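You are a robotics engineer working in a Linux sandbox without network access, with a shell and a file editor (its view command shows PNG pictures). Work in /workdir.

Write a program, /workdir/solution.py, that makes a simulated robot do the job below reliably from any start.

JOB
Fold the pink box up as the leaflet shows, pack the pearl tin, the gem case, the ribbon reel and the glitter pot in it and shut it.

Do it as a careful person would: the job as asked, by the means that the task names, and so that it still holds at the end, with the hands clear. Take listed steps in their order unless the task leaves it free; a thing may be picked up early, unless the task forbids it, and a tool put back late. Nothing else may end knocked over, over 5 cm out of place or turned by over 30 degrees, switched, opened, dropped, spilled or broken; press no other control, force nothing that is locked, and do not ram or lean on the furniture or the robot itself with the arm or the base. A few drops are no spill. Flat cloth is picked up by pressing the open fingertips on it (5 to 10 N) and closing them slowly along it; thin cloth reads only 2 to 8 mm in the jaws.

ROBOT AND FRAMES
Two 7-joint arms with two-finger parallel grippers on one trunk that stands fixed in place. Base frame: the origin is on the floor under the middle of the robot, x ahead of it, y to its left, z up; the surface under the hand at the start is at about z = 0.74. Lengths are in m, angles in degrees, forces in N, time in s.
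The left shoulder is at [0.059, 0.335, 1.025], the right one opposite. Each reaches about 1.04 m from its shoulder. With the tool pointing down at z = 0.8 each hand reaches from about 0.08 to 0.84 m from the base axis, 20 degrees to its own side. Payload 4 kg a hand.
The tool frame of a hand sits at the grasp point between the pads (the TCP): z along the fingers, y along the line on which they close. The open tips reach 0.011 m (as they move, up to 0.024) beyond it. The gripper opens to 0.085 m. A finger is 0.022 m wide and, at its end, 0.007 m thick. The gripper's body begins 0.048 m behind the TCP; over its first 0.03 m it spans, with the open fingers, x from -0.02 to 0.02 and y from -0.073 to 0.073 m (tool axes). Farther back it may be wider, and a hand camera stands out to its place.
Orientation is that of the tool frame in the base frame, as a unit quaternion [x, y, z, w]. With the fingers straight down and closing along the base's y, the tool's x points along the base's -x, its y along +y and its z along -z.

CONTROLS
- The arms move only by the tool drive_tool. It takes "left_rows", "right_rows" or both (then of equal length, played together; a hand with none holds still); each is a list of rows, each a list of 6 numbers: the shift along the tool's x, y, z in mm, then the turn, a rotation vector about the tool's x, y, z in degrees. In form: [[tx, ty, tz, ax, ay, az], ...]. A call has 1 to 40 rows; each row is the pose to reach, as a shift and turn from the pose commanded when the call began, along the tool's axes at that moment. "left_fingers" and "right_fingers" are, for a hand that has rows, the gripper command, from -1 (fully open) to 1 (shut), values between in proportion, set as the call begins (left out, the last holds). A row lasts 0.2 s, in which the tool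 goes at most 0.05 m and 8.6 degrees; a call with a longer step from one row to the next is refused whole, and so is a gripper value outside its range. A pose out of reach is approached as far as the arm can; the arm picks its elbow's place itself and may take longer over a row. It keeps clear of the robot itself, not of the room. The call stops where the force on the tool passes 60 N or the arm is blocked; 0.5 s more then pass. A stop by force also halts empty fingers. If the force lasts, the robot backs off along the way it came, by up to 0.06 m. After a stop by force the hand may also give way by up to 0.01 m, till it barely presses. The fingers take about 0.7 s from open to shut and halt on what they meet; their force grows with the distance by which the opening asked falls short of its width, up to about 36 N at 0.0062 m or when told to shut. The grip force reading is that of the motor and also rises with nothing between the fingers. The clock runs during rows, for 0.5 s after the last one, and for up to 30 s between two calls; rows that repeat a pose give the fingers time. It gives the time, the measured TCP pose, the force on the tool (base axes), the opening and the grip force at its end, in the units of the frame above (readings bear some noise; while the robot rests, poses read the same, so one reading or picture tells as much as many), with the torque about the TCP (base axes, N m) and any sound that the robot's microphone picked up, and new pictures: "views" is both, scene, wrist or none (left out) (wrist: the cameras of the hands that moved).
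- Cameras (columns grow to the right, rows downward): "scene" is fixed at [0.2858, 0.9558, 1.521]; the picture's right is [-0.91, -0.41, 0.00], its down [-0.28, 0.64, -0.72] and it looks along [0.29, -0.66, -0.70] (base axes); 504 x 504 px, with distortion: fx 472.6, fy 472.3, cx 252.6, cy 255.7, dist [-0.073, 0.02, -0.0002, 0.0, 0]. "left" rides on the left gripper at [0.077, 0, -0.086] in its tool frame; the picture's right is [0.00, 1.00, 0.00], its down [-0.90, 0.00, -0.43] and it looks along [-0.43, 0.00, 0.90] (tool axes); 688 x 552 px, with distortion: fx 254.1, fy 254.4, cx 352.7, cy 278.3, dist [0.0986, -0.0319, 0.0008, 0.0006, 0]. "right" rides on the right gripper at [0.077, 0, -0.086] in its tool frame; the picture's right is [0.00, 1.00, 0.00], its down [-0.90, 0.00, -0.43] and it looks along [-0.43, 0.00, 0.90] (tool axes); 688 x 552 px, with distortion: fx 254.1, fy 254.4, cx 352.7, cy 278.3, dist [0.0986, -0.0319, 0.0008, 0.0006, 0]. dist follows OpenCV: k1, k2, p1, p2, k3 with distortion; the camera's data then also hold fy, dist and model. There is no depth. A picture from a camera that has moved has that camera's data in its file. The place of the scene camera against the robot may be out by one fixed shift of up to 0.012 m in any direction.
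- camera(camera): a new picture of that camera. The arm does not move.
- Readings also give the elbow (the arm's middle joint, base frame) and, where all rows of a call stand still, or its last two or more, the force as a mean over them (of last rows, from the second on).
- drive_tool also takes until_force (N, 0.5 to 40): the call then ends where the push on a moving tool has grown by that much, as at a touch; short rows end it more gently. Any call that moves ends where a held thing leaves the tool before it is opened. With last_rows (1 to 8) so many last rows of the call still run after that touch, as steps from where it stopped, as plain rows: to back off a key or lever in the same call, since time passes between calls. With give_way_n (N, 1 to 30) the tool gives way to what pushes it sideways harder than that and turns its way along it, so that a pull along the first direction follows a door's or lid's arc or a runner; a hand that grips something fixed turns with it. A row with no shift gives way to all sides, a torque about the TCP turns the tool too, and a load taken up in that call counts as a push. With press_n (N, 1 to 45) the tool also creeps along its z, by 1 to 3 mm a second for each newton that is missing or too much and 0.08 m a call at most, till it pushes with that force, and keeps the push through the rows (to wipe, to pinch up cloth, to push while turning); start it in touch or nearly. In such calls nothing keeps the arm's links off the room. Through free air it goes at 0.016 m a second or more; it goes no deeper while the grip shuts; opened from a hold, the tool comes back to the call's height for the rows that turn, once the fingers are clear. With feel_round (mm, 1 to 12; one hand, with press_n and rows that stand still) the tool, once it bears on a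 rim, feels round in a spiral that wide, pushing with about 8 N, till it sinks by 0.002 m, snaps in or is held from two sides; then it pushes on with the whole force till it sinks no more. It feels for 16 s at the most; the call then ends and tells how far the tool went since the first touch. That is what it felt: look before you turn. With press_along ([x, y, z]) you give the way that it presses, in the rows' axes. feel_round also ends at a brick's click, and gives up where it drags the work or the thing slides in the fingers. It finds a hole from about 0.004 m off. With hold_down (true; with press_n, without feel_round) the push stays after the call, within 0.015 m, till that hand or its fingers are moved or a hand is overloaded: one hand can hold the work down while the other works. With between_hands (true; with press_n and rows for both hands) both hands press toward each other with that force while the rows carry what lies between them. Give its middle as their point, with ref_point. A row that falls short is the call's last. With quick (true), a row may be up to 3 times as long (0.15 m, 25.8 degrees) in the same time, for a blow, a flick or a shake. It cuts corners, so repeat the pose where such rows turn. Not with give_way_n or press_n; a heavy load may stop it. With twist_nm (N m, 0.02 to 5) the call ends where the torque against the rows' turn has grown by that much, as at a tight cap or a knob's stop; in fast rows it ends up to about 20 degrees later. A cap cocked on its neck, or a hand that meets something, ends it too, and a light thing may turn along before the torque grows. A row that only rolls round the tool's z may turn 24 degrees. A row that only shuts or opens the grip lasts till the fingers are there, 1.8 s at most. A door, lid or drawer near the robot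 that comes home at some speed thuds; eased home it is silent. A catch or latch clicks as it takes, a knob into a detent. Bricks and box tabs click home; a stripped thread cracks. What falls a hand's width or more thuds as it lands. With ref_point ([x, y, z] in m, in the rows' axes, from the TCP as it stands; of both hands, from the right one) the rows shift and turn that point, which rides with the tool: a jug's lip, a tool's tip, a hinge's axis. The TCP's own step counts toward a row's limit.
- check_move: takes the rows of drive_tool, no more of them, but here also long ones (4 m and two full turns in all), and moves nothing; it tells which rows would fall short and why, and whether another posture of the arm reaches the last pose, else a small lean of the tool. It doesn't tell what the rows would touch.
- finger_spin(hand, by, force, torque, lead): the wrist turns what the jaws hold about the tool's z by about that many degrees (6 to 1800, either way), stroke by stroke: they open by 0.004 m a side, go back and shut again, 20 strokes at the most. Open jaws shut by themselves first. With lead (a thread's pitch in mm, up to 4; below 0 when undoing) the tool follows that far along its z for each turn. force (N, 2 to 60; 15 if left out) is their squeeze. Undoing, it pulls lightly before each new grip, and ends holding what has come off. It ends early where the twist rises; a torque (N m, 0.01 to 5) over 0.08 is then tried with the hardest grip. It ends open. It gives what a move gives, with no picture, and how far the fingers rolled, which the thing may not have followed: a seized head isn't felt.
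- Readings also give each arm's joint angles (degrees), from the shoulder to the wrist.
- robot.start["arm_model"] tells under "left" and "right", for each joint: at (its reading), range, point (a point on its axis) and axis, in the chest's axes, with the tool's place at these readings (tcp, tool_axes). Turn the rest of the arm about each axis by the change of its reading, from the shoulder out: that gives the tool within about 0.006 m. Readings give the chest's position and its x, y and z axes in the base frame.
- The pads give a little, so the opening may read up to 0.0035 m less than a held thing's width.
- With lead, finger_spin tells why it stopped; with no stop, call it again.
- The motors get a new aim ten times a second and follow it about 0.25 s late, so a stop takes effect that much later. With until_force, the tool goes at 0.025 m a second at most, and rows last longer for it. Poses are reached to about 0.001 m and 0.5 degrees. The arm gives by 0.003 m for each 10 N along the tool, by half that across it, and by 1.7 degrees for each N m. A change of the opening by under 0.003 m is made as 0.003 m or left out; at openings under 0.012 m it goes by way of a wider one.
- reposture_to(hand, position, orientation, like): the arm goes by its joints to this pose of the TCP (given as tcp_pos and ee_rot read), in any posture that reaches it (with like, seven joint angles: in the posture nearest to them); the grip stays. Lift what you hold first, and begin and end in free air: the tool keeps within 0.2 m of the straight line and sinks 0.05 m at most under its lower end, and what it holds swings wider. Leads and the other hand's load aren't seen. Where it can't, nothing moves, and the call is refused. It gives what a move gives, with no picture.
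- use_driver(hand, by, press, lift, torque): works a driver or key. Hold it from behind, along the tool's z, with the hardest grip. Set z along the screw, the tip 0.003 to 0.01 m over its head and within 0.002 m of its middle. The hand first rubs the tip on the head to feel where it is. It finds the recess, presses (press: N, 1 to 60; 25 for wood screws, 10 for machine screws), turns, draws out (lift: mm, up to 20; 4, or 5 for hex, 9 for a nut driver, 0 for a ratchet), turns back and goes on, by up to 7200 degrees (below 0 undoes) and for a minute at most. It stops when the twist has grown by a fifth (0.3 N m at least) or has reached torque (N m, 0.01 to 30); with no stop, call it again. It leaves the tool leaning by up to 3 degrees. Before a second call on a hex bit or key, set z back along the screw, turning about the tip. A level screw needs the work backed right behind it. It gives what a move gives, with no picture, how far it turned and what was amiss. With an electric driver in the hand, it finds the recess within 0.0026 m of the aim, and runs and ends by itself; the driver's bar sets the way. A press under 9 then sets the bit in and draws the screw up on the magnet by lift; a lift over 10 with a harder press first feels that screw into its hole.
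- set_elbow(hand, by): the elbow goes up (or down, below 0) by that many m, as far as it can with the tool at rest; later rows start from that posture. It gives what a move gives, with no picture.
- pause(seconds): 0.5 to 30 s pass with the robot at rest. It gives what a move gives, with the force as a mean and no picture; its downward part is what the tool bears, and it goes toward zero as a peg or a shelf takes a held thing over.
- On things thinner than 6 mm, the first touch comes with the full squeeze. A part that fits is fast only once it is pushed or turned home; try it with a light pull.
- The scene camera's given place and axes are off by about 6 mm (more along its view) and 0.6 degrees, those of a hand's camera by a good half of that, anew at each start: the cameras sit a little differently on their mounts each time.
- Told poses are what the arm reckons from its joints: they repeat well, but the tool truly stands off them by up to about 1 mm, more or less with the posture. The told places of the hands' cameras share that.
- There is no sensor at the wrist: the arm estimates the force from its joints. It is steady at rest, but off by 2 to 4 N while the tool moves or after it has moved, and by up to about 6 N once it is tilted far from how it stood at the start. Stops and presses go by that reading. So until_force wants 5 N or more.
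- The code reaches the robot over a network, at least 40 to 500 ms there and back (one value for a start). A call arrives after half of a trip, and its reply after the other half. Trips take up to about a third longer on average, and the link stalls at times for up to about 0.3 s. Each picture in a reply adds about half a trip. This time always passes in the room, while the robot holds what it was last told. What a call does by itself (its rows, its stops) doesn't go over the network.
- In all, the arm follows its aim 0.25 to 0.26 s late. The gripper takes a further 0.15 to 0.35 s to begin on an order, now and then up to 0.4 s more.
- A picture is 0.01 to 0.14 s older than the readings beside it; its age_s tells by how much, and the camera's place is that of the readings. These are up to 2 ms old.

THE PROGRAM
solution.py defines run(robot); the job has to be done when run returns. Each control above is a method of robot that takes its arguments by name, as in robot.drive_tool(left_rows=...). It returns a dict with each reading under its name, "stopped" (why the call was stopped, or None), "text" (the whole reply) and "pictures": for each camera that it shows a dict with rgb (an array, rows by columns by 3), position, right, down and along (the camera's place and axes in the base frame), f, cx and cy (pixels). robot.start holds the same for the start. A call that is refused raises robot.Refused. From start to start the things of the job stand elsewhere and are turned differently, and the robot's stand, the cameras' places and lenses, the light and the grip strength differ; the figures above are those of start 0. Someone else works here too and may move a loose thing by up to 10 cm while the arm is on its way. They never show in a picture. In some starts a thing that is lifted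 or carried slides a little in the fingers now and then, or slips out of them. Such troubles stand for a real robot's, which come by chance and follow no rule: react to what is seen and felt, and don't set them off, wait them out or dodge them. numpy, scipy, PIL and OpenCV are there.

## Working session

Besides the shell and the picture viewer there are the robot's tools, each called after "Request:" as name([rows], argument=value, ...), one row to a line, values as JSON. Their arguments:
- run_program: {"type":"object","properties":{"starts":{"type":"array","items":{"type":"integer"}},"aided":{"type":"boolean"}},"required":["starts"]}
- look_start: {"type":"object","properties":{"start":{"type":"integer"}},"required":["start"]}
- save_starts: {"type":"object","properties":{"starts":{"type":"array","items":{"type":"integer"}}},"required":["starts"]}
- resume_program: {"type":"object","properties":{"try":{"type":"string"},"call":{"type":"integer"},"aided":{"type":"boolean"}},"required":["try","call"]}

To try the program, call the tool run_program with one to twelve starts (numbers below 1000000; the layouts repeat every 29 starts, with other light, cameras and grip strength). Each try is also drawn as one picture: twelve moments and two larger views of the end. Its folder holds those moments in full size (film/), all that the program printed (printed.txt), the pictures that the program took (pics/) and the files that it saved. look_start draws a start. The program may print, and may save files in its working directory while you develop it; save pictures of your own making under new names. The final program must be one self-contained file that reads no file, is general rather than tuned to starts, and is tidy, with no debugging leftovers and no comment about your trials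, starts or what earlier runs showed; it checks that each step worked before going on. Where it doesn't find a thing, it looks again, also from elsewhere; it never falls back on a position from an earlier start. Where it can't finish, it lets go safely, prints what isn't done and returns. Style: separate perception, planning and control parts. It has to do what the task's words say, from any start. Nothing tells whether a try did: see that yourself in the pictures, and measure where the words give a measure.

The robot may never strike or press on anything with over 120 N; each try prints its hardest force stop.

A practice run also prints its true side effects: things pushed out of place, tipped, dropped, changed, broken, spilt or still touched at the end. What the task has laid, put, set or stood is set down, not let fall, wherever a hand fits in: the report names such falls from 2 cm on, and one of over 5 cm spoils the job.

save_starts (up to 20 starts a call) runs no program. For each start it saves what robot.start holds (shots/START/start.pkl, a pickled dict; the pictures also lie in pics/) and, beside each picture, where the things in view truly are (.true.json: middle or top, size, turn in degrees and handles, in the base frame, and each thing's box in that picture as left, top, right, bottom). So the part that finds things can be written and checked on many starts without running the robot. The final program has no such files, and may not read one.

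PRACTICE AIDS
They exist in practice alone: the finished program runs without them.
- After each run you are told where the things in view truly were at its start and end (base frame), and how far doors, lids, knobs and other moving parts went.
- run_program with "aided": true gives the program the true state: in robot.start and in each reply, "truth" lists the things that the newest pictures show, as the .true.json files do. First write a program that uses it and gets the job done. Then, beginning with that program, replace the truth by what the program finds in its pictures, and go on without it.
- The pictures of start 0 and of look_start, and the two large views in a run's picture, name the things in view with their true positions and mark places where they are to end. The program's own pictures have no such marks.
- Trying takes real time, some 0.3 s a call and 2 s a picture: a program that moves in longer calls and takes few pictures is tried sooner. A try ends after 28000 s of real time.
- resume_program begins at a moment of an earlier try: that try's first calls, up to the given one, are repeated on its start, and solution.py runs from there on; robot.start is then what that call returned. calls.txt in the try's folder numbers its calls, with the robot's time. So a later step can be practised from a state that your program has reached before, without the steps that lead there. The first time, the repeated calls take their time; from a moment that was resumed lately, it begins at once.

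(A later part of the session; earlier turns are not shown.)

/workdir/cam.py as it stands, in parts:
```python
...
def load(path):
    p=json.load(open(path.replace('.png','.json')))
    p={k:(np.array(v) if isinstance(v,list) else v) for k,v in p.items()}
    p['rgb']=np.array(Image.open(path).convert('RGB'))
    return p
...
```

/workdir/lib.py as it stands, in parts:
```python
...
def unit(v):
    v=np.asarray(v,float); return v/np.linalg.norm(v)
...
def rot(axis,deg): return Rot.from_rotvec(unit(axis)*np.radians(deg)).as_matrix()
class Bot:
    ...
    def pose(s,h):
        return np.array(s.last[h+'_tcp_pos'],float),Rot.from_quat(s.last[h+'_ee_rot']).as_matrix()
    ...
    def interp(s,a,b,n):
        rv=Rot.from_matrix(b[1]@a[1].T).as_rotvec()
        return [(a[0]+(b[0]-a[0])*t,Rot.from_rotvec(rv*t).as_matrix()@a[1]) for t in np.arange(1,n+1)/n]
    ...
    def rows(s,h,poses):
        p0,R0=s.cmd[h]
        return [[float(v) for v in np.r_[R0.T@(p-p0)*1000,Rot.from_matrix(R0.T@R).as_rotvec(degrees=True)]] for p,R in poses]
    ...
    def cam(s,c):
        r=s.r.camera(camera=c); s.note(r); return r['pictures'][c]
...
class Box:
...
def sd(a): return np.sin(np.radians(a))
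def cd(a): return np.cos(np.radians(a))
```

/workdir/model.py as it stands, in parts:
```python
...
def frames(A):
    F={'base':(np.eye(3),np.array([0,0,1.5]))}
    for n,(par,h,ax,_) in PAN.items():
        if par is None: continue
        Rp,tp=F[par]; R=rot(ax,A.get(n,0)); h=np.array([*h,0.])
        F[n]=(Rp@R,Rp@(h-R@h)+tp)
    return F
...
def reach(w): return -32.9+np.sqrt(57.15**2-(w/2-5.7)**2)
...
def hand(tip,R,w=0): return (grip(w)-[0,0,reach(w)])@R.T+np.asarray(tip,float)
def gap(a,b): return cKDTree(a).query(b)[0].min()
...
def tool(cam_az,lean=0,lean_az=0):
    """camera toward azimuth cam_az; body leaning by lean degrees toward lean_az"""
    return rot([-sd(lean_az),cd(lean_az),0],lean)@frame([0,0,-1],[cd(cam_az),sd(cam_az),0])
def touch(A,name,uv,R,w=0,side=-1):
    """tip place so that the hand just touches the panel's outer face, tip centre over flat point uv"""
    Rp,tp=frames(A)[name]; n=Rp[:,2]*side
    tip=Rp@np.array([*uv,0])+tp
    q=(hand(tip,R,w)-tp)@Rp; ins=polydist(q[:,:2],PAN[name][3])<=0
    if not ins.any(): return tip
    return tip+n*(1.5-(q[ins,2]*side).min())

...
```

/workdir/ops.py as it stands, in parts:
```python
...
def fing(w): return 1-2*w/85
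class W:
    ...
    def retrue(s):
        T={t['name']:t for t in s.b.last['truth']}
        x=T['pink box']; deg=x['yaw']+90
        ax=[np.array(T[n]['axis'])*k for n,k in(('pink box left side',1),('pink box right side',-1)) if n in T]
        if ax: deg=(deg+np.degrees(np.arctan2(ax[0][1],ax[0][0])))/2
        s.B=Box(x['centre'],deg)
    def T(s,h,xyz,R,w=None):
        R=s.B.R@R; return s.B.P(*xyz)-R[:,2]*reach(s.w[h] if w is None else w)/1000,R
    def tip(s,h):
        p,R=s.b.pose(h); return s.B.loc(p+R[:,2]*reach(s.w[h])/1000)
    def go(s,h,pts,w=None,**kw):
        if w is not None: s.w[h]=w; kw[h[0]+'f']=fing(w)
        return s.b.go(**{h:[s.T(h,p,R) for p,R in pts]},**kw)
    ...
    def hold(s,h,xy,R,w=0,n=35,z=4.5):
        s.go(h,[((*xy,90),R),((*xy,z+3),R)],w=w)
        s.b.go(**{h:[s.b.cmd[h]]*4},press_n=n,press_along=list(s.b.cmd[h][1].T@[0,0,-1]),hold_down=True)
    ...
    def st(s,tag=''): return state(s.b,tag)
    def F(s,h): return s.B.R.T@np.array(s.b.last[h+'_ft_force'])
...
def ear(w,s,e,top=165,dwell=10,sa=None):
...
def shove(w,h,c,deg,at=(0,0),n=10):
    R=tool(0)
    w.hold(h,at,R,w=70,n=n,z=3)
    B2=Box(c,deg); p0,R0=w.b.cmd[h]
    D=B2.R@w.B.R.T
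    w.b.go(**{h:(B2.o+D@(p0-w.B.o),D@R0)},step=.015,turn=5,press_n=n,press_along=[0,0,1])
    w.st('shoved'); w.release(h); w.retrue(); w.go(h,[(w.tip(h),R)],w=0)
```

Request:
resume_program(try="015_start9", call=59, aided=true)

```text
start 9: the program ran to its end; ended at 279 s after 5 calls; force stops 0; side effects: kit box is still touched; picture: runs/016_start9/film.png
truly, at the start (base frame, m): pink box middle [0.382, 0.194, 0.741], turned -94.0 degrees; pearl tin middle [0.371, -0.152, 0.754], turned 153.0 degrees; pink box inside top [0.383, 0.194, 0.743], turned -94.0 degrees; gem case middle [0.296, -0.114, 0.754], turned 153.0 degrees; ribbon reel middle [0.409, -0.078, 0.754], turned 153.0 degrees; glitter pot middle [0.335, -0.039, 0.754], turned 153.0 degrees; pink box back wall middle [0.477, 0.187, 0.741], turned to -0.0 degrees (shut 90.0, open 0.0); pink box left back ear middle [0.484, 0.298, 0.741], turned to 0.0 degrees (shut 90.0, open 0.0); pink box lid middle [0.567, 0.181, 0.741], turned to 0.0 degrees (shut 90.0, open 0.0); pink box left lid wing middle [0.577, 0.281, 0.741], turned to 0.0 degrees (shut 90.0, open 0.0); pink box left side middle [0.389, 0.304, 0.741], turned to 0.0 degrees (shut 90.0, open 0.0); pink box right back ear middle [0.469, 0.077, 0.741], turned to 0.0 degrees (shut 90.0, open 0.0); pink box right lid wing middle [0.564, 0.081, 0.741], turned to 0.0 degrees (shut 90.0, open 0.0); pink box lid flap middle [0.653, 0.175, 0.741], turned to 0.0 degrees (shut 90.0, open 0.0); pink box right side middle [0.374, 0.083, 0.741], turned to 0.0 degrees (shut 90.0, open 0.0); supplies tray middle [0.353, -0.096, 0.745], turned 153.0 degrees
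truly, at the end (base frame, m): pink box middle [0.463, 0.179, 0.741], turned -95.0 degrees; pearl tin middle [0.371, -0.152, 0.754], turned 153.0 degrees; pink box inside top [0.465, 0.179, 0.743], turned -95.0 degrees; gem case middle [0.296, -0.114, 0.754], turned 153.0 degrees; ribbon reel middle [0.409, -0.078, 0.754], turned 153.0 degrees; glitter pot middle [0.335, -0.039, 0.754], turned 153.0 degrees; pink box back wall middle [0.558, 0.171, 0.741], turned to 0.3 degrees (shut 90.0, open 0.0); pink box inner wall middle [0.314, 0.192, 0.75], turned to -0.9 degrees (shut 90.0, open 0.0); pink box wall top middle [0.34, 0.19, 0.745], turned to 10.5 degrees (shut 90.0, open 0.0); pink box right side middle [0.455, 0.088, 0.765], turned to 78.6 degrees (shut 90.0, open 0.0); pink box left side middle [0.471, 0.269, 0.765], turned to 80.7 degrees (shut 90.0, open 0.0); pink box right back ear middle [0.55, 0.08, 0.765], turned to 0.0 degrees (shut 90.0, open 0.0); pink box left back ear middle [0.566, 0.262, 0.765], turned to -1.2 degrees (shut 90.0, open 0.0); pink box front wall middle [0.368, 0.188, 0.743], turned to 2.6 degrees (shut 90.0, open 0.0); pink box right front ear middle [0.392, 0.123, 0.771], turned to 94.2 degrees (shut 90.0, open 0.0); pink box left front ear middle [0.4, 0.247, 0.77], turned to 89.7 degrees (shut 90.0, open 0.0)
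truly, parts that move: pink box back wall turns from 90 (shut) to 0 (open) degrees: -0 at the start, -0 to 0.3 on the way, 0.3 at the end; pink box left back ear turns from 90 (shut) to 0 (open) degrees: 0 at the start, -1.3 to 0 on the way, -1.2 at the end; pink box lid turns from 90 (shut) to 0 (open) degrees: 0 at the start, -0.1 to 0 on the way, -0.1 at the end; pink box left lid wing turns from 90 (shut) to 0 (open) degrees: 0 at the start, 0 to 0 on the way, 0 at the end; pink box left side turns from 90 (shut) to 0 (open) degrees: 0 at the start, 0 to 93.3 on the way, 80.7 at the end; pink box right back ear turns from 90 (shut) to 0 (open) degrees: 0 at the start, 0 to 0 on the way, 0 at the end; pink box right lid wing turns from 90 (shut) to 0 (open) degrees: 0 at the start, 0 to 0 on the way, 0 at the end; pink box lid flap turns from 90 (shut) to 0 (open) degrees: 0 at the start, 0 to 0 on the way, 0 at the end
## edge LS=81 RS=79 LFE=90 RFE=94 LBE=-1 ([0.462, 0.18], -5.0, 0) F [-8  2 34] [-9 -2  3]
t=274.2 right p=[0.2867 0.1951 0.7961] err=[-6.2  1.2 -0.3] aerr=0.8 F=[-8.2, -1.6, 0.7] w=0.0 q=[ 41  63 -54  76  51  67  76]
## lift FW=9 LS=81 RS=79 WT=11 IW=10 LFE=90 RFE=94 LBE=-1 ([0.462, 0.18], -5.0, 0) F [-6  2 33] [-8 -2  1]
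## lift FW=19 LS=81 RS=79 WT=33 IW=14 LFE=90 RFE=94 LBE=-1 ([0.463, 0.179], -5.0, 0) F [-6  2 33] [-4  0  0]
## free FW=3 LS=81 RS=79 WT=10 IW=-1 LFE=90 RFE=94 LBE=-1 ([0.463, 0.179], -5.0, 0) F [-5  2 33] [-1  0 -2]
[-195.055     0.4695   12.1709]
```

```bash
cd /workdir && cat > solution.py <<'EOF'
import sys; sys.path.insert(0,'/workdir')
from ops import *
def run(robot):
    w=W(robot); w.retrue(); w.w['left']=60
    P='right'; R0=tool(180)
    w.go(P,[((-192,0,15),R0),((-190,0,-.6),R0)],step=.03)
    def arc(a): 
        r=np.interp(a,[0,10,20,50],[92,93.5,95.5,95.5])
        return (-71.5-r*cd(a)-11,0,-.6+(r)*sd(a)),R0
    w.go(P,[arc(0)],step=.004); w.st('edge')
    w.go(P,[arc(a) for a in range(2,21,3)]); w.st('lift')
    w.go(P,[arc(a) for a in range(25,51,5)]); w.st('lift')
    for pts in ([(-110,74),(-85,74)],[(-61,70),(-46,60)],[(-38,53)],[(-30,40)],[(-35,25)],[(-48,14)],[(-55,12)],[(-60,12)]):
        w.go(P,[((x,0,z),R0) for x,z in pts],step=.008); w.st(str(pts[-1])); print(w.b.last['text'][-300:] if 'click' in w.b.last['text'] else '')
    w.go(P,[((-40,0,20),R0),((-40,0,100),R0)],step=.02); w.st('free')
    w.b.cam('right'); w.b.cam('left')
EOF
```

```text
(no output)
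```

Request:
resume_program(try="015_start9", call=59, aided=true)

```text
start 9: the program ran to its end; ended at 295 s after 15 calls; force stops 0; side effects: kit box is still touched; kit box inner is still touched; picture: runs/017_start9/film.png
truly, at the start (base frame, m): pink box middle [0.382, 0.194, 0.741], turned -94.0 degrees; pearl tin middle [0.371, -0.152, 0.754], turned 153.0 degrees; pink box inside top [0.383, 0.194, 0.743], turned -94.0 degrees; gem case middle [0.296, -0.114, 0.754], turned 153.0 degrees; ribbon reel middle [0.409, -0.078, 0.754], turned 153.0 degrees; glitter pot middle [0.335, -0.039, 0.754], turned 153.0 degrees; pink box back wall middle [0.477, 0.187, 0.741], turned to -0.0 degrees (shut 90.0, open 0.0); pink box left back ear middle [0.484, 0.298, 0.741], turned to 0.0 degrees (shut 90.0, open 0.0); pink box lid middle [0.567, 0.181, 0.741], turned to 0.0 degrees (shut 90.0, open 0.0); pink box left lid wing middle [0.577, 0.281, 0.741], turned to 0.0 degrees (shut 90.0, open 0.0); pink box left side middle [0.389, 0.304, 0.741], turned to 0.0 degrees (shut 90.0, open 0.0); pink box right back ear middle [0.469, 0.077, 0.741], turned to 0.0 degrees (shut 90.0, open 0.0); pink box right lid wing middle [0.564, 0.081, 0.741], turned to 0.0 degrees (shut 90.0, open 0.0); pink box lid flap middle [0.653, 0.175, 0.741], turned to 0.0 degrees (shut 90.0, open 0.0); pink box right side middle [0.374, 0.083, 0.741], turned to 0.0 degrees (shut 90.0, open 0.0); supplies tray middle [0.353, -0.096, 0.745], turned 153.0 degrees
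truly, at the end (base frame, m): pink box middle [0.462, 0.179, 0.741], turned -95.0 degrees; pearl tin middle [0.371, -0.152, 0.754], turned 153.0 degrees; pink box inside top [0.464, 0.179, 0.743], turned -95.0 degrees; gem case middle [0.296, -0.114, 0.754], turned 153.0 degrees; ribbon reel middle [0.409, -0.078, 0.754], turned 153.0 degrees; glitter pot middle [0.335, -0.039, 0.754], turned 153.0 degrees; pink box inner wall middle [0.409, 0.184, 0.795], turned to 7.9 degrees (shut 90.0, open 0.0); pink box wall top middle [0.383, 0.186, 0.789], turned to 85.7 degrees (shut 90.0, open 0.0); pink box back wall middle [0.558, 0.171, 0.741], turned to 0.3 degrees (shut 90.0, open 0.0); pink box front wall middle [0.385, 0.186, 0.765], turned to 75.8 degrees (shut 90.0, open 0.0); pink box left front ear middle [0.399, 0.244, 0.767], turned to 88.8 degrees (shut 90.0, open 0.0); pink box right front ear middle [0.394, 0.125, 0.768], turned to 99.2 degrees (shut 90.0, open 0.0); pink box right side middle [0.455, 0.091, 0.765], turned to 84.3 degrees (shut 90.0, open 0.0); pink box left side middle [0.47, 0.267, 0.766], turned to 86.5 degrees (shut 90.0, open 0.0); pink box right back ear middle [0.55, 0.083, 0.765], turned to 0.0 degrees (shut 90.0, open 0.0); pink box left back ear middle [0.565, 0.259, 0.765], turned to -1.2 degrees (shut 90.0, open 0.0)
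truly, parts that move: pink box back wall turns from 90 (shut) to 0 (open) degrees: -0 at the start, -0 to 0.3 on the way, 0.3 at the end; pink box left back ear turns from 90 (shut) to 0 (open) degrees: 0 at the start, -1.2 to 0 on the way, -1.2 at the end; pink box lid turns from 90 (shut) to 0 (open) degrees: 0 at the start, 0 to 0 on the way, 0 at the end; pink box left lid wing turns from 90 (shut) to 0 (open) degrees: 0 at the start, 0 to 0 on the way, 0 at the end; pink box left side turns from 90 (shut) to 0 (open) degrees: 0 at the start, 0 to 91.1 on the way, 86.5 at the end; pink box right back ear turns from 90 (shut) to 0 (open) degrees: 0 at the start, 0 to 0 on the way, 0 at the end; pink box right lid wing turns from 90 (shut) to 0 (open) degrees: 0 at the start, 0 to 0 on the way, 0 at the end; pink box lid flap turns from 90 (shut) to 0 (open) degrees: 0 at the start, 0 to 0 on the way, 0 at the end
t=272.0 right p=[0.2791 0.1958 0.7636] err=[-6.   1.2  0.2] aerr=0.7 F=[-9.8, -2.6, 2.4] w=0.0 q=[ 42  65 -53  78  53  63  74]
## edge LS=81 RS=79 LFE=90 RFE=94 LBE=-1 ([0.461, 0.18], -5.0, 0) F [-7  2 34] [-10  -3   2]
## lift FW=11 LS=81 RS=79 WT=7 IW=6 LFE=90 RFE=94 LBE=-1 ([0.462, 0.179], -5.0, 0) F [-7  2 34] [-3 -1 -1]
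## lift FW=36 LS=81 RS=79 WT=12 IW=11 LFE=90 RFE=94 LBE=-1 ([0.462, 0.179], -5.0, 0) F [-6  2 34] [-6 -2  2]
## (-85, 74) FW=48 LS=81 RS=79 WT=67 IW=14 LFE=90 RFE=94 LBE=-1 ([0.463, 0.179], -5.0, 0) F [-6  1 33] [-4  1  0]

t=284.6 right p=[0.4088 0.1852 0.8284] err=[-4.4  1.4  4.4] aerr=0.4 F=[-1.1, -1.8, 1.6] w=0.0 q=[ 78  62  55  64 -48  75 147]
## (-46, 60) FW=72 LS=81 RS=79 WT=79 IW=11 LFE=93 RFE=97 LBE=-1 ([0.463, 0.179], -5.0, 0) F [-6  1 33] [-1 -2  2]

t=286.9 right p=[0.4179 0.1846 0.8232] err=[-3.2  1.4  6.2] aerr=0.7 F=[0.0, -1.9, 5.7] w=0.0 q=[ 83  73  81  64 -71  89 155]
## (-38, 53) FW=80 LS=83 RS=82 WT=79 IW=11 LFE=103 RFE=108 LBE=-1 ([0.463, 0.179], -5.0, 0) F [-6  1 34] [ 0 -2  6]

t=288.0 right p=[0.4265 0.1838 0.8136] err=[-2.6  1.3  9.6] aerr=0.7 F=[-0.6, -3.3, 10.4] w=0.0 q=[ 81  74  80  63 -72  88 155]
## (-30, 40) FW=89 LS=90 RS=91 WT=85 IW=11 LFE=113 RFE=120 LBE=-1 ([0.463, 0.179], -5.0, 0) F [-6  1 33] [-1 -3 10]

t=289.2 right p=[0.427  0.1836 0.8128] err=[ 2.9  0.7 23.8] aerr=1.2 F=[2.9, -6.2, 30.4] w=0.0 q=[ 82  74  81  64 -73  88 156]
## (-35, 25) FW=90 LS=91 RS=92 WT=86 IW=11 LFE=114 RFE=121 LBE=-1 ([0.463, 0.179], -5.0, 0) F [-5  2 33] [ 3 -6 30]

t=290.6 right p=[0.4232 0.1837 0.8127] err=[12.  -0.3 34.7] aerr=2.1 F=[14.5, -6.3, 44.0] w=0.0 q=[ 83  74  81  66 -73  87 156]
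## (-48, 14) FW=86 LS=91 RS=92 WT=91 IW=9 LFE=108 RFE=117 LBE=-1 ([0.463, 0.179], -5.0, 0) F [-5  2 33] [14 -6 44]

t=291.6 right p=[0.4198 0.1839 0.8126] err=[15.6 -0.7 36.6] aerr=2.6 F=[18.1, -6.4, 45.8] w=0.0 q=[ 84  74  81  67 -72  86 156]
## (-55, 12) FW=82 LS=91 RS=92 WT=95 IW=8 LFE=100 RFE=112 LBE=-1 ([0.463, 0.179], -5.0, 0) F [-6  2 33] [18 -6 46]

t=292.6 right p=[0.4185 0.1837 0.8127] err=[19.3 -1.3 36.7] aerr=3.1 F=[24.1, -5.5, 44.6] w=0.0 q=[ 85  74  81  68 -72  85 156]
## (-60, 12) FW=81 LS=91 RS=92 WT=94 IW=10 LFE=89 RFE=111 LBE=-1 ([0.463, 0.179], -5.0, 0) F [-6  2 34] [24 -6 45]

t=294.2 right p=[0.4146 0.1851 0.8228] err=[ -4.5   1.8 -41.2] aerr=0.5 F=[-0.9, -0.4, 1.7] w=0.0 q=[ 83  73  80  64 -71  89 155]
## free FW=76 LS=86 RS=84 WT=86 IW=8 LFE=89 RFE=99 LBE=-1 ([0.462, 0.179], -5.0, 0) F [-6  2 34] [-1  0  2]
```

```bash
cd /workdir && cat > solution.py <<'EOF'
import sys; sys.path.insert(0,'/workdir')
from ops import *
def run(robot):
    w=W(robot); w.retrue(); w.w['left']=60
    P='right'; R0=tool(180)
    w.go(P,[((-192,0,15),R0),((-190,0,-.6),R0)],step=.03)
    def arc(a): 
        r=np.interp(a,[0,10,20,50,70],[92,93.5,95.5,95.5,94])
        return (-71.5-r*cd(a)-11,0,-.6+(r)*sd(a)),R0
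    w.go(P,[arc(0)]*2+[arc(a) for a in list(range(2,21,3))+list(range(25,66,5))],step=.01); w.st('lift')
    R=tool(180,25,180)
    w.go(P,[((-150,0,75),R0),((-190,0,45),R0),((-185,0,20),R)],step=.02); w.st('free')
    path=[touch({'FW':a,'WT':8,'IW':6},'IW',(-148,0),R) for a in range(20,91,10)]
    print(np.round(path))
    w.go(P,[(p+[2,0,0],R) for p in path],step=.01); w.st('up')
    for pts in ([(-62,73,15)],[(-45,65,5)],[(-32,57,0)],[(-22,50,0)],[(-22,38,0)],[(-29,24,0)],[(-41,16,0)],[(-52,14,0)],[(-58,14,0)]):
        w.go(P,[((x,0,z),tool(180,l,180)) for x,z,l in pts],step=.008); w.st(str(pts[-1])); print(w.b.last['text'][-300:] if 'click' in w.b.last['text'] else '',end='')
        if np.linalg.norm(w.F(P))>25: break
    w.go(P,[((-30,0,30),R0),((-30,0,100),R0)],step=.02); w.st('free')
    w.b.cam('left')
EOF
```

```text
(no output)
```

Request:
resume_program(try="015_start9", call=59, aided=true)

```text
start 9: the program ran to its end; ended at 298 s after 15 calls; force stops 0; side effects: kit box is still touched; picture: runs/018_start9/film.png
truly, at the start (base frame, m): pink box middle [0.382, 0.194, 0.741], turned -94.0 degrees; pearl tin middle [0.371, -0.152, 0.754], turned 153.0 degrees; pink box inside top [0.383, 0.194, 0.743], turned -94.0 degrees; gem case middle [0.296, -0.114, 0.754], turned 153.0 degrees; ribbon reel middle [0.409, -0.078, 0.754], turned 153.0 degrees; glitter pot middle [0.335, -0.039, 0.754], turned 153.0 degrees; pink box back wall middle [0.477, 0.187, 0.741], turned to -0.0 degrees (shut 90.0, open 0.0); pink box left back ear middle [0.484, 0.298, 0.741], turned to 0.0 degrees (shut 90.0, open 0.0); pink box lid middle [0.567, 0.181, 0.741], turned to 0.0 degrees (shut 90.0, open 0.0); pink box left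 lid wing middle [0.577, 0.281, 0.741], turned to 0.0 degrees (shut 90.0, open 0.0); pink box left side middle [0.389, 0.304, 0.741], turned to 0.0 degrees (shut 90.0, open 0.0); pink box right back ear middle [0.469, 0.077, 0.741], turned to 0.0 degrees (shut 90.0, open 0.0); pink box right lid wing middle [0.564, 0.081, 0.741], turned to 0.0 degrees (shut 90.0, open 0.0); pink box lid flap middle [0.653, 0.175, 0.741], turned to 0.0 degrees (shut 90.0, open 0.0); pink box right side middle [0.374, 0.083, 0.741], turned to 0.0 degrees (shut 90.0, open 0.0); supplies tray middle [0.353, -0.096, 0.745], turned 153.0 degrees
truly, at the end (base frame, m): pink box middle [0.463, 0.179, 0.741], turned -95.0 degrees; pearl tin middle [0.371, -0.152, 0.754], turned 153.0 degrees; pink box inside top [0.464, 0.179, 0.743], turned -95.0 degrees; gem case middle [0.296, -0.114, 0.754], turned 153.0 degrees; ribbon reel middle [0.409, -0.078, 0.754], turned 153.0 degrees; glitter pot middle [0.335, -0.039, 0.754], turned 153.0 degrees; pink box inner wall middle [0.379, 0.187, 0.798], turned to 1.2 degrees (shut 90.0, open 0.0); pink box back wall middle [0.558, 0.171, 0.742], turned to 0.4 degrees (shut 90.0, open 0.0); pink box wall top middle [0.36, 0.188, 0.778], turned to 87.7 degrees (shut 90.0, open 0.0); pink box front wall middle [0.374, 0.187, 0.759], turned to 45.2 degrees (shut 90.0, open 0.0); pink box left front ear middle [0.403, 0.255, 0.776], turned to 94.5 degrees (shut 90.0, open 0.0); pink box right front ear middle [0.392, 0.114, 0.776], turned to 97.2 degrees (shut 90.0, open 0.0); pink box right side middle [0.454, 0.082, 0.763], turned to 63.5 degrees (shut 90.0, open 0.0); pink box left side middle [0.471, 0.276, 0.763], turned to 64.9 degrees (shut 90.0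, open 0.0); pink box right back ear middle [0.549, 0.074, 0.763], turned to 0.0 degrees (shut 90.0, open 0.0); pink box left back ear middle [0.566, 0.268, 0.763], turned to -1.2 degrees (shut 90.0, open 0.0)
truly, parts that move: pink box back wall turns from 90 (shut) to 0 (open) degrees: -0 at the start, -0 to 0.4 on the way, 0.4 at the end; pink box left back ear turns from 90 (shut) to 0 (open) degrees: 0 at the start, -1.2 to 0 on the way, -1.2 at the end; pink box lid turns from 90 (shut) to 0 (open) degrees: 0 at the start, 0 to 0 on the way, 0 at the end; pink box left lid wing turns from 90 (shut) to 0 (open) degrees: 0 at the start, 0 to 0 on the way, 0 at the end; pink box left side turns from 90 (shut) to 0 (open) degrees: 0 at the start, 0 to 80.7 on the way, 64.9 at the end; pink box right back ear turns from 90 (shut) to 0 (open) degrees: 0 at the start, 0 to 0 on the way, 0 at the end; pink box right lid wing turns from 90 (shut) to 0 (open) degrees: 0 at the start, 0 to 0 on the way, 0 at the end; pink box lid flap turns from 90 (shut) to 0 (open) degrees: 0 at the start, 0 to 0 on the way, 0 at the end
2 34] [-1 -1 -1]
[[-156.    0.   10.]
 [-149.    0.   29.]
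 [-139.    0.   45.]
 [-127.    0.   58.]
 [-116.    0.   67.]
 [-103.    0.   74.]
 [ -90.    0.   78.]
 [ -75.    0.   80.]]
## up FW=90 LS=81 RS=79 WT=5 IW=4 LFE=90 RFE=94 LBE=-1 ([0.462, 0.179], -5.0, 0) F [-8  2 34] [-3 -1 -1]
## (-62, 73, 15) FW=94 LS=80 RS=78 WT=13 IW=10 LFE=117 RFE=111 LBE=-1 ([0.462, 0.179], -5.0, 0) F [-8  2 34] [-3  1  4]
## (-45, 65, 5) FW=102 LS=71 RS=74 WT=30 IW=12 LFE=138 RFE=147 LBE=-1 ([0.462, 0.179], -5.0, 0) F [-8  2 34] [-3  0  4]
t=286.3 right p=[0.4122 0.1854 0.8306] err=[-14.9   2.7   9.6] aerr=5.1 F=[-3.5, -1.7, 2.2] w=0.0 q=[ 37  62 -51  64  51  73  90]
## (-32, 57, 0) FW=102 LS=70 RS=72 WT=31 IW=12 LFE=140 RFE=147 LBE=-1 ([0.462, 0.179], -5.0, 0) F [-7  2 34] [-4 -2  2]
t=289.4 right p=[0.4223 0.1845 0.8233] err=[-14.8   2.7   9.3] aerr=4.5 F=[-5.5, 0.2, 0.7] w=0.0 q=[ 57  53   1  64   4  60 118]
## (-22, 50, 0) FW=106 LS=67 RS=68 WT=45 IW=11 LFE=147 RFE=150 LBE=-1 ([0.462, 0.179], -5.0, 0) F [-7  2 34] [-6  0  1]
t=290.6 right p=[0.4257 0.1842 0.8151] err=[-11.4   2.4  13.1] aerr=4.7 F=[-0.7, -2.3, 8.0] w=0.0 q=[ 57  54   1  64   4  59 118]
## (-22, 38, 0) FW=108 LS=66 RS=66 WT=58 IW=10 LFE=152 RFE=152 LBE=-1 ([0.462, 0.179], -5.0, 0) F [-7  2 34] [-1 -2  8]
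t=291.9 right p=[0.4253 0.1841 0.8055] err=[-4.8  1.7 17.5] aerr=5.3 F=[2.0, -4.0, 12.0] w=0.0 q=[ 57  54   1  66   4  57 117]
## (-29, 24, 0) FW=109 LS=64 RS=64 WT=108 IW=4 LFE=171 RFE=171 LBE=-1 ([0.462, 0.179], -5.0, 0) F [-7  2 34] [ 2 -4 12]
t=293.2 right p=[0.4094 0.185  0.7872] err=[-8.7  1.6  7.2] aerr=4.7 F=[2.2, -1.8, 1.5] w=0.0 q=[ 58  55   1  68   4  55 116]
## (-41, 16, 0) FW=63 LS=64 RS=64 WT=148 IW=8 LFE=154 RFE=154 LBE=-1 ([0.462, 0.179], -5.0, 0) F [-7  2 34] [ 2 -2  2]
t=294.3 right p=[0.3981 0.1861 0.7847] err=[-9.1  1.8  6.7] aerr=4.7 F=[1.9, -2.6, 2.5] w=0.0 q=[ 59  55   1  69   4  54 114]
## (-52, 14, 0) FW=38 LS=64 RS=64 WT=155 IW=8 LFE=135 RFE=135 LBE=-1 ([0.462, 0.179], -5.0, 0) F [-7  2 34] [ 2 -3  2]
t=296.1 right p=[0.3918 0.1871 0.7837] err=[-9.4  2.3  5.7] aerr=4.5 F=[-1.0, 0.7, 0.9] w=0.0 q=[ 59  55   0  70   4  54 114]
## (-58, 14, 0) FW=27 LS=64 RS=64 WT=156 IW=7 LFE=126 RFE=125 LBE=-1 ([0.463, 0.179], -5.0, 0) F [-7  2 34] [-1  1  1]
t=297.8 right p=[0.4161 0.1844 0.8356] err=[-13.    1.9 -28.4] aerr=4.6 F=[-0.6, -0.5, 0.4] w=0.0 q=[ 59  52   3  65   2  61 118]
## free FW=45 LS=65 RS=64 WT=88 IW=1 LFE=95 RFE=97 LBE=-1 ([0.463, 0.179], -5.0, 0) F [-7  2 34] [-1  0  0]
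```

```bash
cd /workdir && cat > solution.py <<'EOF'
import sys; sys.path.insert(0,'/workdir')
from ops import *
def run(robot):
    w=W(robot); w.retrue(); w.w['left']=60
    P='right'
    pl,Rl=w.b.pose('left'); Hl=hand(w.tip('left'),w.B.R.T@Rl,60)
    print('holder',w.tip('left'))
    for az,lean,z,y in((180,0,60,0),(180,10,60,0),(180,20,60,0),(180,0,20,0),(180,0,60,-40),(90,0,60,0),(0,0,60,0)):
        R=tool(az,lean,180)
        xs=list(range(-120,30,5))
        pre=[w.T(P,(-150,y,z),tool(a,lean,180)) for a in np.linspace(180,az,3)]
        poses=pre+[w.T(P,(x,y,z),R) for x in xs]
        try:
            r=robot.check_move(right_rows=w.b.rows(P,poses))
            print(az,lean,z,y,r['text'][:420])
        except robot.Refused as e: print('ref',e)
        print({x:round(gap(Hl,hand((x,y,z),R))) for x in xs[::3]})
    print(r.keys())
EOF
```

```text
(no output)
```

Request:
resume_program(try="015_start9", call=59, aided=true)

```text
start 9: the program ran to its end; ended at 277 s after 7 calls; force stops 0; side effects: kit box is still touched; picture: runs/019_start9/film.png
truly, at the start (base frame, m): pink box middle [0.382, 0.194, 0.741], turned -94.0 degrees; pearl tin middle [0.371, -0.152, 0.754], turned 153.0 degrees; pink box inside top [0.383, 0.194, 0.743], turned -94.0 degrees; gem case middle [0.296, -0.114, 0.754], turned 153.0 degrees; ribbon reel middle [0.409, -0.078, 0.754], turned 153.0 degrees; glitter pot middle [0.335, -0.039, 0.754], turned 153.0 degrees; pink box back wall middle [0.477, 0.187, 0.741], turned to -0.0 degrees (shut 90.0, open 0.0); pink box left back ear middle [0.484, 0.298, 0.741], turned to 0.0 degrees (shut 90.0, open 0.0); pink box lid middle [0.567, 0.181, 0.741], turned to 0.0 degrees (shut 90.0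, open 0.0); pink box left lid wing middle [0.577, 0.281, 0.741], turned to 0.0 degrees (shut 90.0, open 0.0); pink box left side middle [0.389, 0.304, 0.741], turned to 0.0 degrees (shut 90.0, open 0.0); pink box right back ear middle [0.469, 0.077, 0.741], turned to 0.0 degrees (shut 90.0, open 0.0); pink box right lid wing middle [0.564, 0.081, 0.741], turned to 0.0 degrees (shut 90.0, open 0.0); pink box lid flap middle [0.653, 0.175, 0.741], turned to 0.0 degrees (shut 90.0, open 0.0); pink box right side middle [0.374, 0.083, 0.741], turned to 0.0 degrees (shut 90.0, open 0.0); supplies tray middle [0.353, -0.096, 0.745], turned 153.0 degrees
truly, at the end (base frame, m): pink box middle [0.46, 0.18, 0.741], turned -95.0 degrees; pearl tin middle [0.371, -0.152, 0.754], turned 153.0 degrees; pink box inside top [0.461, 0.18, 0.743], turned -95.0 degrees; gem case middle [0.296, -0.114, 0.754], turned 153.0 degrees; ribbon reel middle [0.409, -0.078, 0.754], turned 153.0 degrees; glitter pot middle [0.335, -0.039, 0.754], turned 153.0 degrees; pink box back wall middle [0.555, 0.172, 0.741], turned to 0.2 degrees (shut 90.0, open 0.0); pink box inner wall middle [0.31, 0.192, 0.742], turned to -0.0 degrees (shut 90.0, open 0.0); pink box right side middle [0.452, 0.089, 0.765], turned to 78.6 degrees (shut 90.0, open 0.0); pink box left side middle [0.467, 0.27, 0.765], turned to 80.7 degrees (shut 90.0, open 0.0); pink box right back ear middle [0.547, 0.081, 0.765], turned to 0.0 degrees (shut 90.0, open 0.0); pink box left back ear middle [0.562, 0.262, 0.765], turned to -1.2 degrees (shut 90.0, open 0.0); pink box wall top middle [0.337, 0.19, 0.742], turned to -0.0 degrees (shut 90.0, open 0.0); pink box right front ear middle [0.389, 0.123, 0.771], turned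 to 94.3 degrees (shut 90.0, open 0.0); pink box left front ear middle [0.397, 0.247, 0.77], turned to 89.8 degrees (shut 90.0, open 0.0); pink box front wall middle [0.364, 0.188, 0.742], turned to 0.1 degrees (shut 90.0, open 0.0)
truly, parts that move: pink box back wall turns from 90 (shut) to 0 (open) degrees: -0 at the start, -0 to 0.2 on the way, 0.2 at the end; pink box left back ear turns from 90 (shut) to 0 (open) degrees: 0 at the start, -1.2 to 0 on the way, -1.2 at the end; pink box lid turns from 90 (shut) to 0 (open) degrees: 0 at the start, 0 to 0 on the way, 0 at the end; pink box left lid wing turns from 90 (shut) to 0 (open) degrees: 0 at the start, 0 to 0 on the way, 0 at the end; pink box left side turns from 90 (shut) to 0 (open) degrees: 0 at the start, 0 to 80.7 on the way, 80.7 at the end; pink box right back ear turns from 90 (shut) to 0 (open) degrees: 0 at the start, 0 to 0 on the way, 0 at the end; pink box right lid wing turns from 90 (shut) to 0 (open) degrees: 0 at the start, 0 to 0 on the way, 0 at the end; pink box lid flap turns from 90 (shut) to 0 (open) degrees: 0 at the start, 0 to 0 on the way, 0 at the end
1037  4.8636]
180 0 60 0 right hand would fall short: row 19, 20, 21, 22, 23, 24, 25, 26, 27, 28, 29, 30, 31, 32, 33 (row 19: the arm would meet the other arm; short by 0.005 m and 0.0 degrees; no clear posture reaches the last pose from here; it does with the tool turned by [10.0, -11.0, 0.0] degrees about the base axes)
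{-120: 105, -105: 90, -90: 76, -75: 62, -60: 48, -45: 34, -30: 20, -15: 11, 0: 1, 15: 0}
180 10 60 0 right hand would fall short: row 30, 31, 32, 33 (row 30: the arm would meet the other arm; short by 0.005 m and 0.0 degrees; no clear posture reaches the last pose from here; it does with the tool turned by [15.0, -1.0, 3.0] degrees about the base axes)
{-120: 129, -105: 115, -90: 101, -75: 86, -60: 72, -45: 58, -30: 44, -15: 31, 0: 20, 15: 5}
180 20 60 0 every row is in reach
{-120: 143, -105: 128, -90: 114, -75: 99, -60: 85, -45: 71, -30: 58, -15: 44, 0: 30, 15: 16}
180 0 20 0 right hand would fall short: row 27, 28, 29, 30, 31, 32, 33 (row 27: the arm would meet the other arm; short by 0.005 m and 0.0 degrees; no clear posture reaches the last pose from here; it does with the tool turned by [15.0, -1.0, 0.0] degrees about the base axes)
{-120: 94, -105: 79, -90: 64, -75: 49, -60: 35, -45: 21, -30: 6, -15: 2, 0: 0, 15: 1}
180 0 60 -40 right hand would fall short: row 26, 27, 28, 29, 30, 31, 32, 33 (row 26: the arm would meet the other arm; short by 0.005 m and 0.0 degrees; no clear posture reaches the last pose from here; it does with the tool turned by [11.0, 10.0, 0.0] degrees about the base axes)
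{-120: 105, -105: 90, -90: 76, -75: 62, -60: 48, -45: 34, -30: 20, -15: 11, 0: 6, 15: 1}
90 0 60 0 right hand would fall short: row 19, 20, 21, 22, 23, 24, 25, 26, 27, 28, 29, 30, 31, 32, 33 (row 19: the arm would meet the other arm; short by 0.005 m and 0.0 degrees; no clear posture reaches the last pose from here; it does with the tool turned by [15.0, -1.0, 0.0] degrees about the base axes)
{-120: 83, -105: 68, -90: 54, -75: 39, -60: 25, -45: 11, -30: 1, -15: 0, 0: 1, 15: 1}
0 0 60 0 right hand would fall short: row 19, 20, 21, 22, 23, 24, 25, 26, 27, 28, 29, 30, 31, 32, 33 (row 19: the arm would meet the other arm; short by 0.005 m and 0.0 degrees; no clear posture reaches the last pose from here; it does with the tool turned by [30.0, -2.0, 0.0] degrees about the base axes)
{-120: 51, -105: 37, -90: 23, -75: 9, -60: 1, -45: 1, -30: 1, -15: 0, 0: 1, 15: 0}
dict_keys(['stopped', 'text', 'right hand would fall short', 'truth', 'pictures'])
```

```bash
cd /workdir && python -c "
import pickle,numpy as np
d=pickle.load(open('shots/9/start.pkl','rb'))
import pprint
for h in ('left','right'):
    m=d['arm_model'][h]
    pprint.pprint(m,width=200,compact=True)
print([k for k in d])
"
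```

```text
{'at': [-10.21, 23.76, -33.4, 88.25, 13.42, 72.0, 154.85],
 'axis': [[0.0, 0.0, -1.0], [-0.1773, 0.9842, 0.0], [0.3965, 0.0714, 0.9152], [0.3479, 0.9109, -0.2218], [0.8613, -0.404, -0.3082], [0.4243, 0.9055, -0.001], [0.0003, -0.0013, -1.0]],
 'point': [[0.06, 0.33, -0.1284], [0.059, 0.3353, 0.0], [0.1413, 0.3566, 0.1925], [0.2225, 0.3658, 0.3865], [0.3998, 0.2758, 0.3237], [0.491, 0.2329, 0.291], [0.491, 0.2325, 0.1236]],
 'range': [[-175.0, 175.0], [-126.0, 126.0], [-175.0, 175.0], [2.0, 145.0], [-175.0, 175.0], [-117.0, 117.0], [-175.0, 175.0]],
 'slides': [False, False, False, False, False, False, False],
 'tcp': [0.491, 0.2323, -0.0185],
 'tool_axes': [[-1.0, -0.0008, -0.0003], [-0.0008, 1.0, -0.0013], [0.0003, -0.0013, -1.0]]}
{'at': [-19.74, 32.56, -58.26, 83.42, 27.76, 79.33, 140.42],
 'axis': [[0.0, 0.0, 1.0], [0.3377, 0.9413, 0.0], [-0.5065, 0.1817, -0.8429], [-0.497, 0.7373, 0.4576], [-0.758, -0.6256, 0.1846], [-0.6365, 0.7712, -0.0001], [-0.0005, -0.0003, 1.0]],
 'point': [[0.06, -0.33, -0.1284], [0.0582, -0.3351, 0.0], [0.1626, -0.3793, 0.1773], [0.266, -0.4128, 0.3576], [0.4208, -0.2777, 0.322], [0.501, -0.2113, 0.3024], [0.501, -0.2111, 0.135]],
 'range': [[-175.0, 175.0], [-126.0, 126.0], [-175.0, 175.0], [2.0, 145.0], [-175.0, 175.0], [-117.0, 117.0], [-175.0, 175.0]],
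 'slides': [False, False, False, False, False, False, False],
 'tcp': [0.501, -0.2111, -0.0071],
 'tool_axes': [[-1.0, 0.0008, -0.0005], [0.0008, 1.0, 0.0003], [0.0005, 0.0003, -1.0]]}
['stopped', 'text', 'time', 'left_tcp_pos', 'left_ee_rot', 'left_ft_force', 'left_ft_torque', 'left_grip_width', 'left_grasp_force', 'left_joint angles', 'left_elbow', 'right_tcp_pos', 'right_ee_rot', 'right_ft_force', 'right_ft_torque', 'right_grip_width', 'right_grasp_force', 'right_joint angles', 'right_elbow', 'chest position', 'chest axes', 'pictures', 'arm_model']
```

View /workdir/runs/018_start9/film.png

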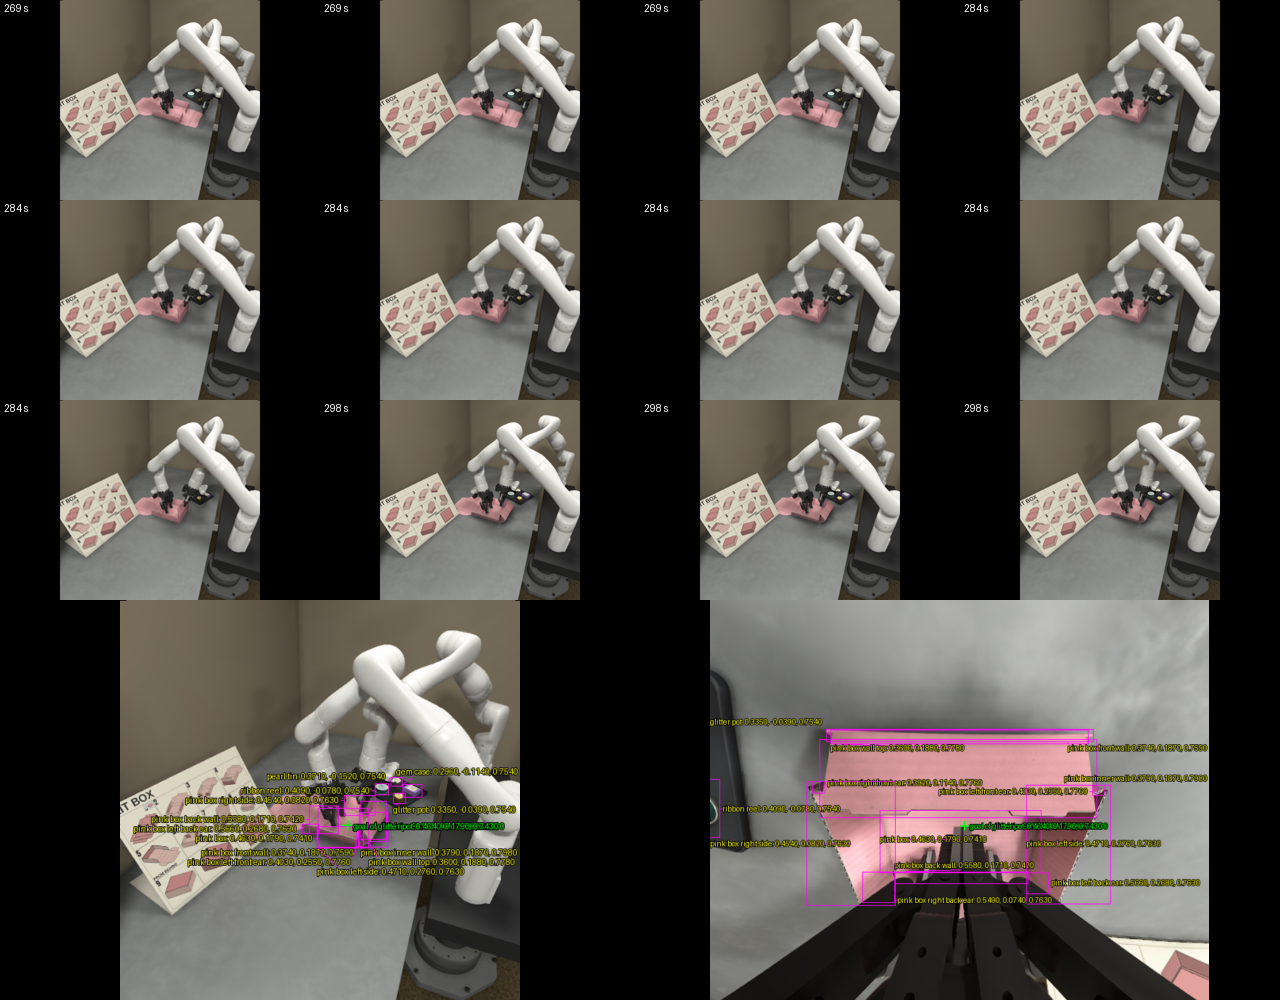

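```bash
cd /workdir && cat > arm.py <<'EOF'
import numpy as np
from lib import *
from model import tool,reach
SH={'left':np.array([.059,.335,1.025]),'right':np.array([.059,-.335,1.025])}
def chain(h,p,R,sw=0):
    S=SH[h]; Wr=p-R[:,2]*.3095; d=Wr-S; L=np.linalg.norm(d); u=d/L
    a,b=.4208,.3143
    if L>a+b: return None
    x=(a*a-b*b+L*L)/(2*L); up=unit(np.array([0,0,1.])-u*u[2]); up=rot(u,sw*(-1 if h=='left' else 1))@up
    E=S+u*x+up*np.sqrt(a*a-x*x)
    q4=np.degrees(np.arccos(unit(E-S)@unit(Wr-E))); q6=np.degrees(np.arccos(unit(Wr-E)@R[:,2]))
    return np.array([S,E,Wr,p-R[:,2]*.14]),q4,q6
def segs(c): return np.vstack([np.linspace(c[i],c[i+1],25) for i in range(3)])
def armgap(pl,pr,sw=0):
    a=chain('left',*pl,sw); b=chain('right',*pr,sw)
    if a is None or b is None: return None
    D=np.linalg.norm(segs(a[0])[:,None]-segs(b[0]),axis=2)
    return dict(fore=round(D[:60,:60].min()*1000),all=round(D.min()*1000),ql=(round(a[1]),round(a[2])),qr=(round(b[1]),round(b[2])))
def TT(B,xyz,R,w=0):
    R=B.R@R; return B.P(*xyz)-R[:,2]*reach(w)/1000,R
if __name__=='__main__':
    B=Box((.46,.18),-5); H=TT(B,(35,0,5),tool(0,20,0),60)
    for x,y,z,l in((-45,0,60,0),(10,0,60,10),(-5,0,20,0),(-10,-40,60,0)):
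        print(armgap(H,TT(B,(x,y,z),tool(180,l,180))))
    for hp,hl,ha in(((45,15),25,45),((45,15),25,60),((45,25),20,60),((45,0),25,90)):
        H=TT(B,(*hp,5),tool(0,hl,ha),0)
        print(hp,hl,ha,armgap(H,TT(B,(-20,-10,50),tool(180,0,180))),armgap(H,TT(B,(-20,-10,50),tool(180,10,270))))
EOF
python arm.py
```

```text
{'fore': 81, 'all': 81, 'ql': (78, 67), 'qr': (60, 65)}
{'fore': 86, 'all': 86, 'ql': (78, 67), 'qr': (61, 60)}
{'fore': 79, 'all': 79, 'ql': (78, 67), 'qr': (55, 64)}
{'fore': 83, 'all': 83, 'ql': (78, 67), 'qr': (65, 62)}
(45, 15) 25 45 {'fore': 142, 'all': 142, 'ql': (82, 63), 'qr': (59, 64)} {'fore': 196, 'all': 164, 'ql': (82, 63), 'qr': (73, 48)}
(45, 15) 25 60 {'fore': 154, 'all': 144, 'ql': (89, 56), 'qr': (59, 64)} {'fore': 210, 'all': 162, 'ql': (89, 56), 'qr': (73, 48)}
(45, 25) 20 60 {'fore': 143, 'all': 136, 'ql': (92, 52), 'qr': (59, 64)} {'fore': 199, 'all': 155, 'ql': (92, 52), 'qr': (73, 48)}
(45, 0) 25 90 {'fore': 150, 'all': 117, 'ql': (104, 39), 'qr': (59, 64)} {'fore': 194, 'all': 138, 'ql': (104, 39), 'qr': (73, 48)}
```

```bash
cd /workdir && cat >> ops.py <<'EOF'
def chainpt(A,r,R,w=0):
    return touch(A,'IW',(-126.2-r,0),R,w)
def corner(A,r):
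    Rp,tp=frames(A)['IW']; return Rp@np.array([-126.2-r,0,-1.5])+tp
def front(w):
    P='right'; R0=tool(180)
    w.go(P,[((-192,0,15),R0),((-190,0,-.6),R0)],step=.03)
    def arc(a): 
        r=np.interp(a,[0,10,20,50,70],[92,93.5,95.5,95.5,94])
        return (-71.5-r*cd(a)-11,0,-.6+(r)*sd(a)),R0
    w.go(P,[arc(0)]*2+[arc(a) for a in list(range(2,21,3))+list(range(25,61,5))],step=.01); w.st('lift')
    w.go(P,[((-160,0,72),R0),((-195,0,45),R0),((-190,0,20),R0)],step=.02); w.st('free')
    S=[(18,8,6),(26,16,11),(28,32,12),(30,48,12)]
    pts=[]
    for a in S:
        c=corner(dict(zip(('FW','WT','IW'),a)),45.3); pts.append(c+[-11+2,0,-13])
    print(np.round(pts))
    w.go(P,[(p,R0) for p in pts],step=.008); w.st('curl')
    for a in [(45,70,12),(70,78,12),(88,80,10)]:
        c=corner(dict(zip(('FW','WT','IW'),a)),32)+[-11+2,0,-1]
        w.go(P,[(c,R0)],step=.008); w.st(str(np.round(c)))
    for pts in ([(-32,52)],[(-21,48)],[(-21,38)],[(-29,24)],[(-41,16)],[(-52,14)],[(-58,14)]):
        w.go(P,[((x,0,z),R0) for x,z in pts],step=.008); w.st(str(pts[-1])); print(w.b.last['text'][-300:] if 'click' in w.b.last['text'] else '',end='')
        if np.linalg.norm(w.F(P))>22: break
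    w.go(P,[((-30,0,30),R0),((-30,0,100),R0)],step=.02); w.st('free')
EOF
cat > solution.py <<'EOF'
import sys; sys.path.insert(0,'/workdir')
from ops import *
def run(robot):
    w=W(robot); w.retrue()
    w.go('right',[((0,-200,130),tool(0))])
    shove(w,'left',(.48,.17),-8)
    ear(w,-1,-1,130,0); w.retrue()
    ear(w,1,-1,130,0); w.retrue()
    w.b.go(left=[w.T('left',(40,60,120),tool(0,15,0))]*2,right=[w.T('right',(-150,-100,120),tool(90)),w.T('right',(-190,0,60),tool(180))],lf=fing(0)); w.w['left']=0
    w.hold('left',(42,10),tool(0,25,45),w=0,z=8)
    w.retrue(); w.st('held')
    front(w)
EOF
```

```text
(no output)
```

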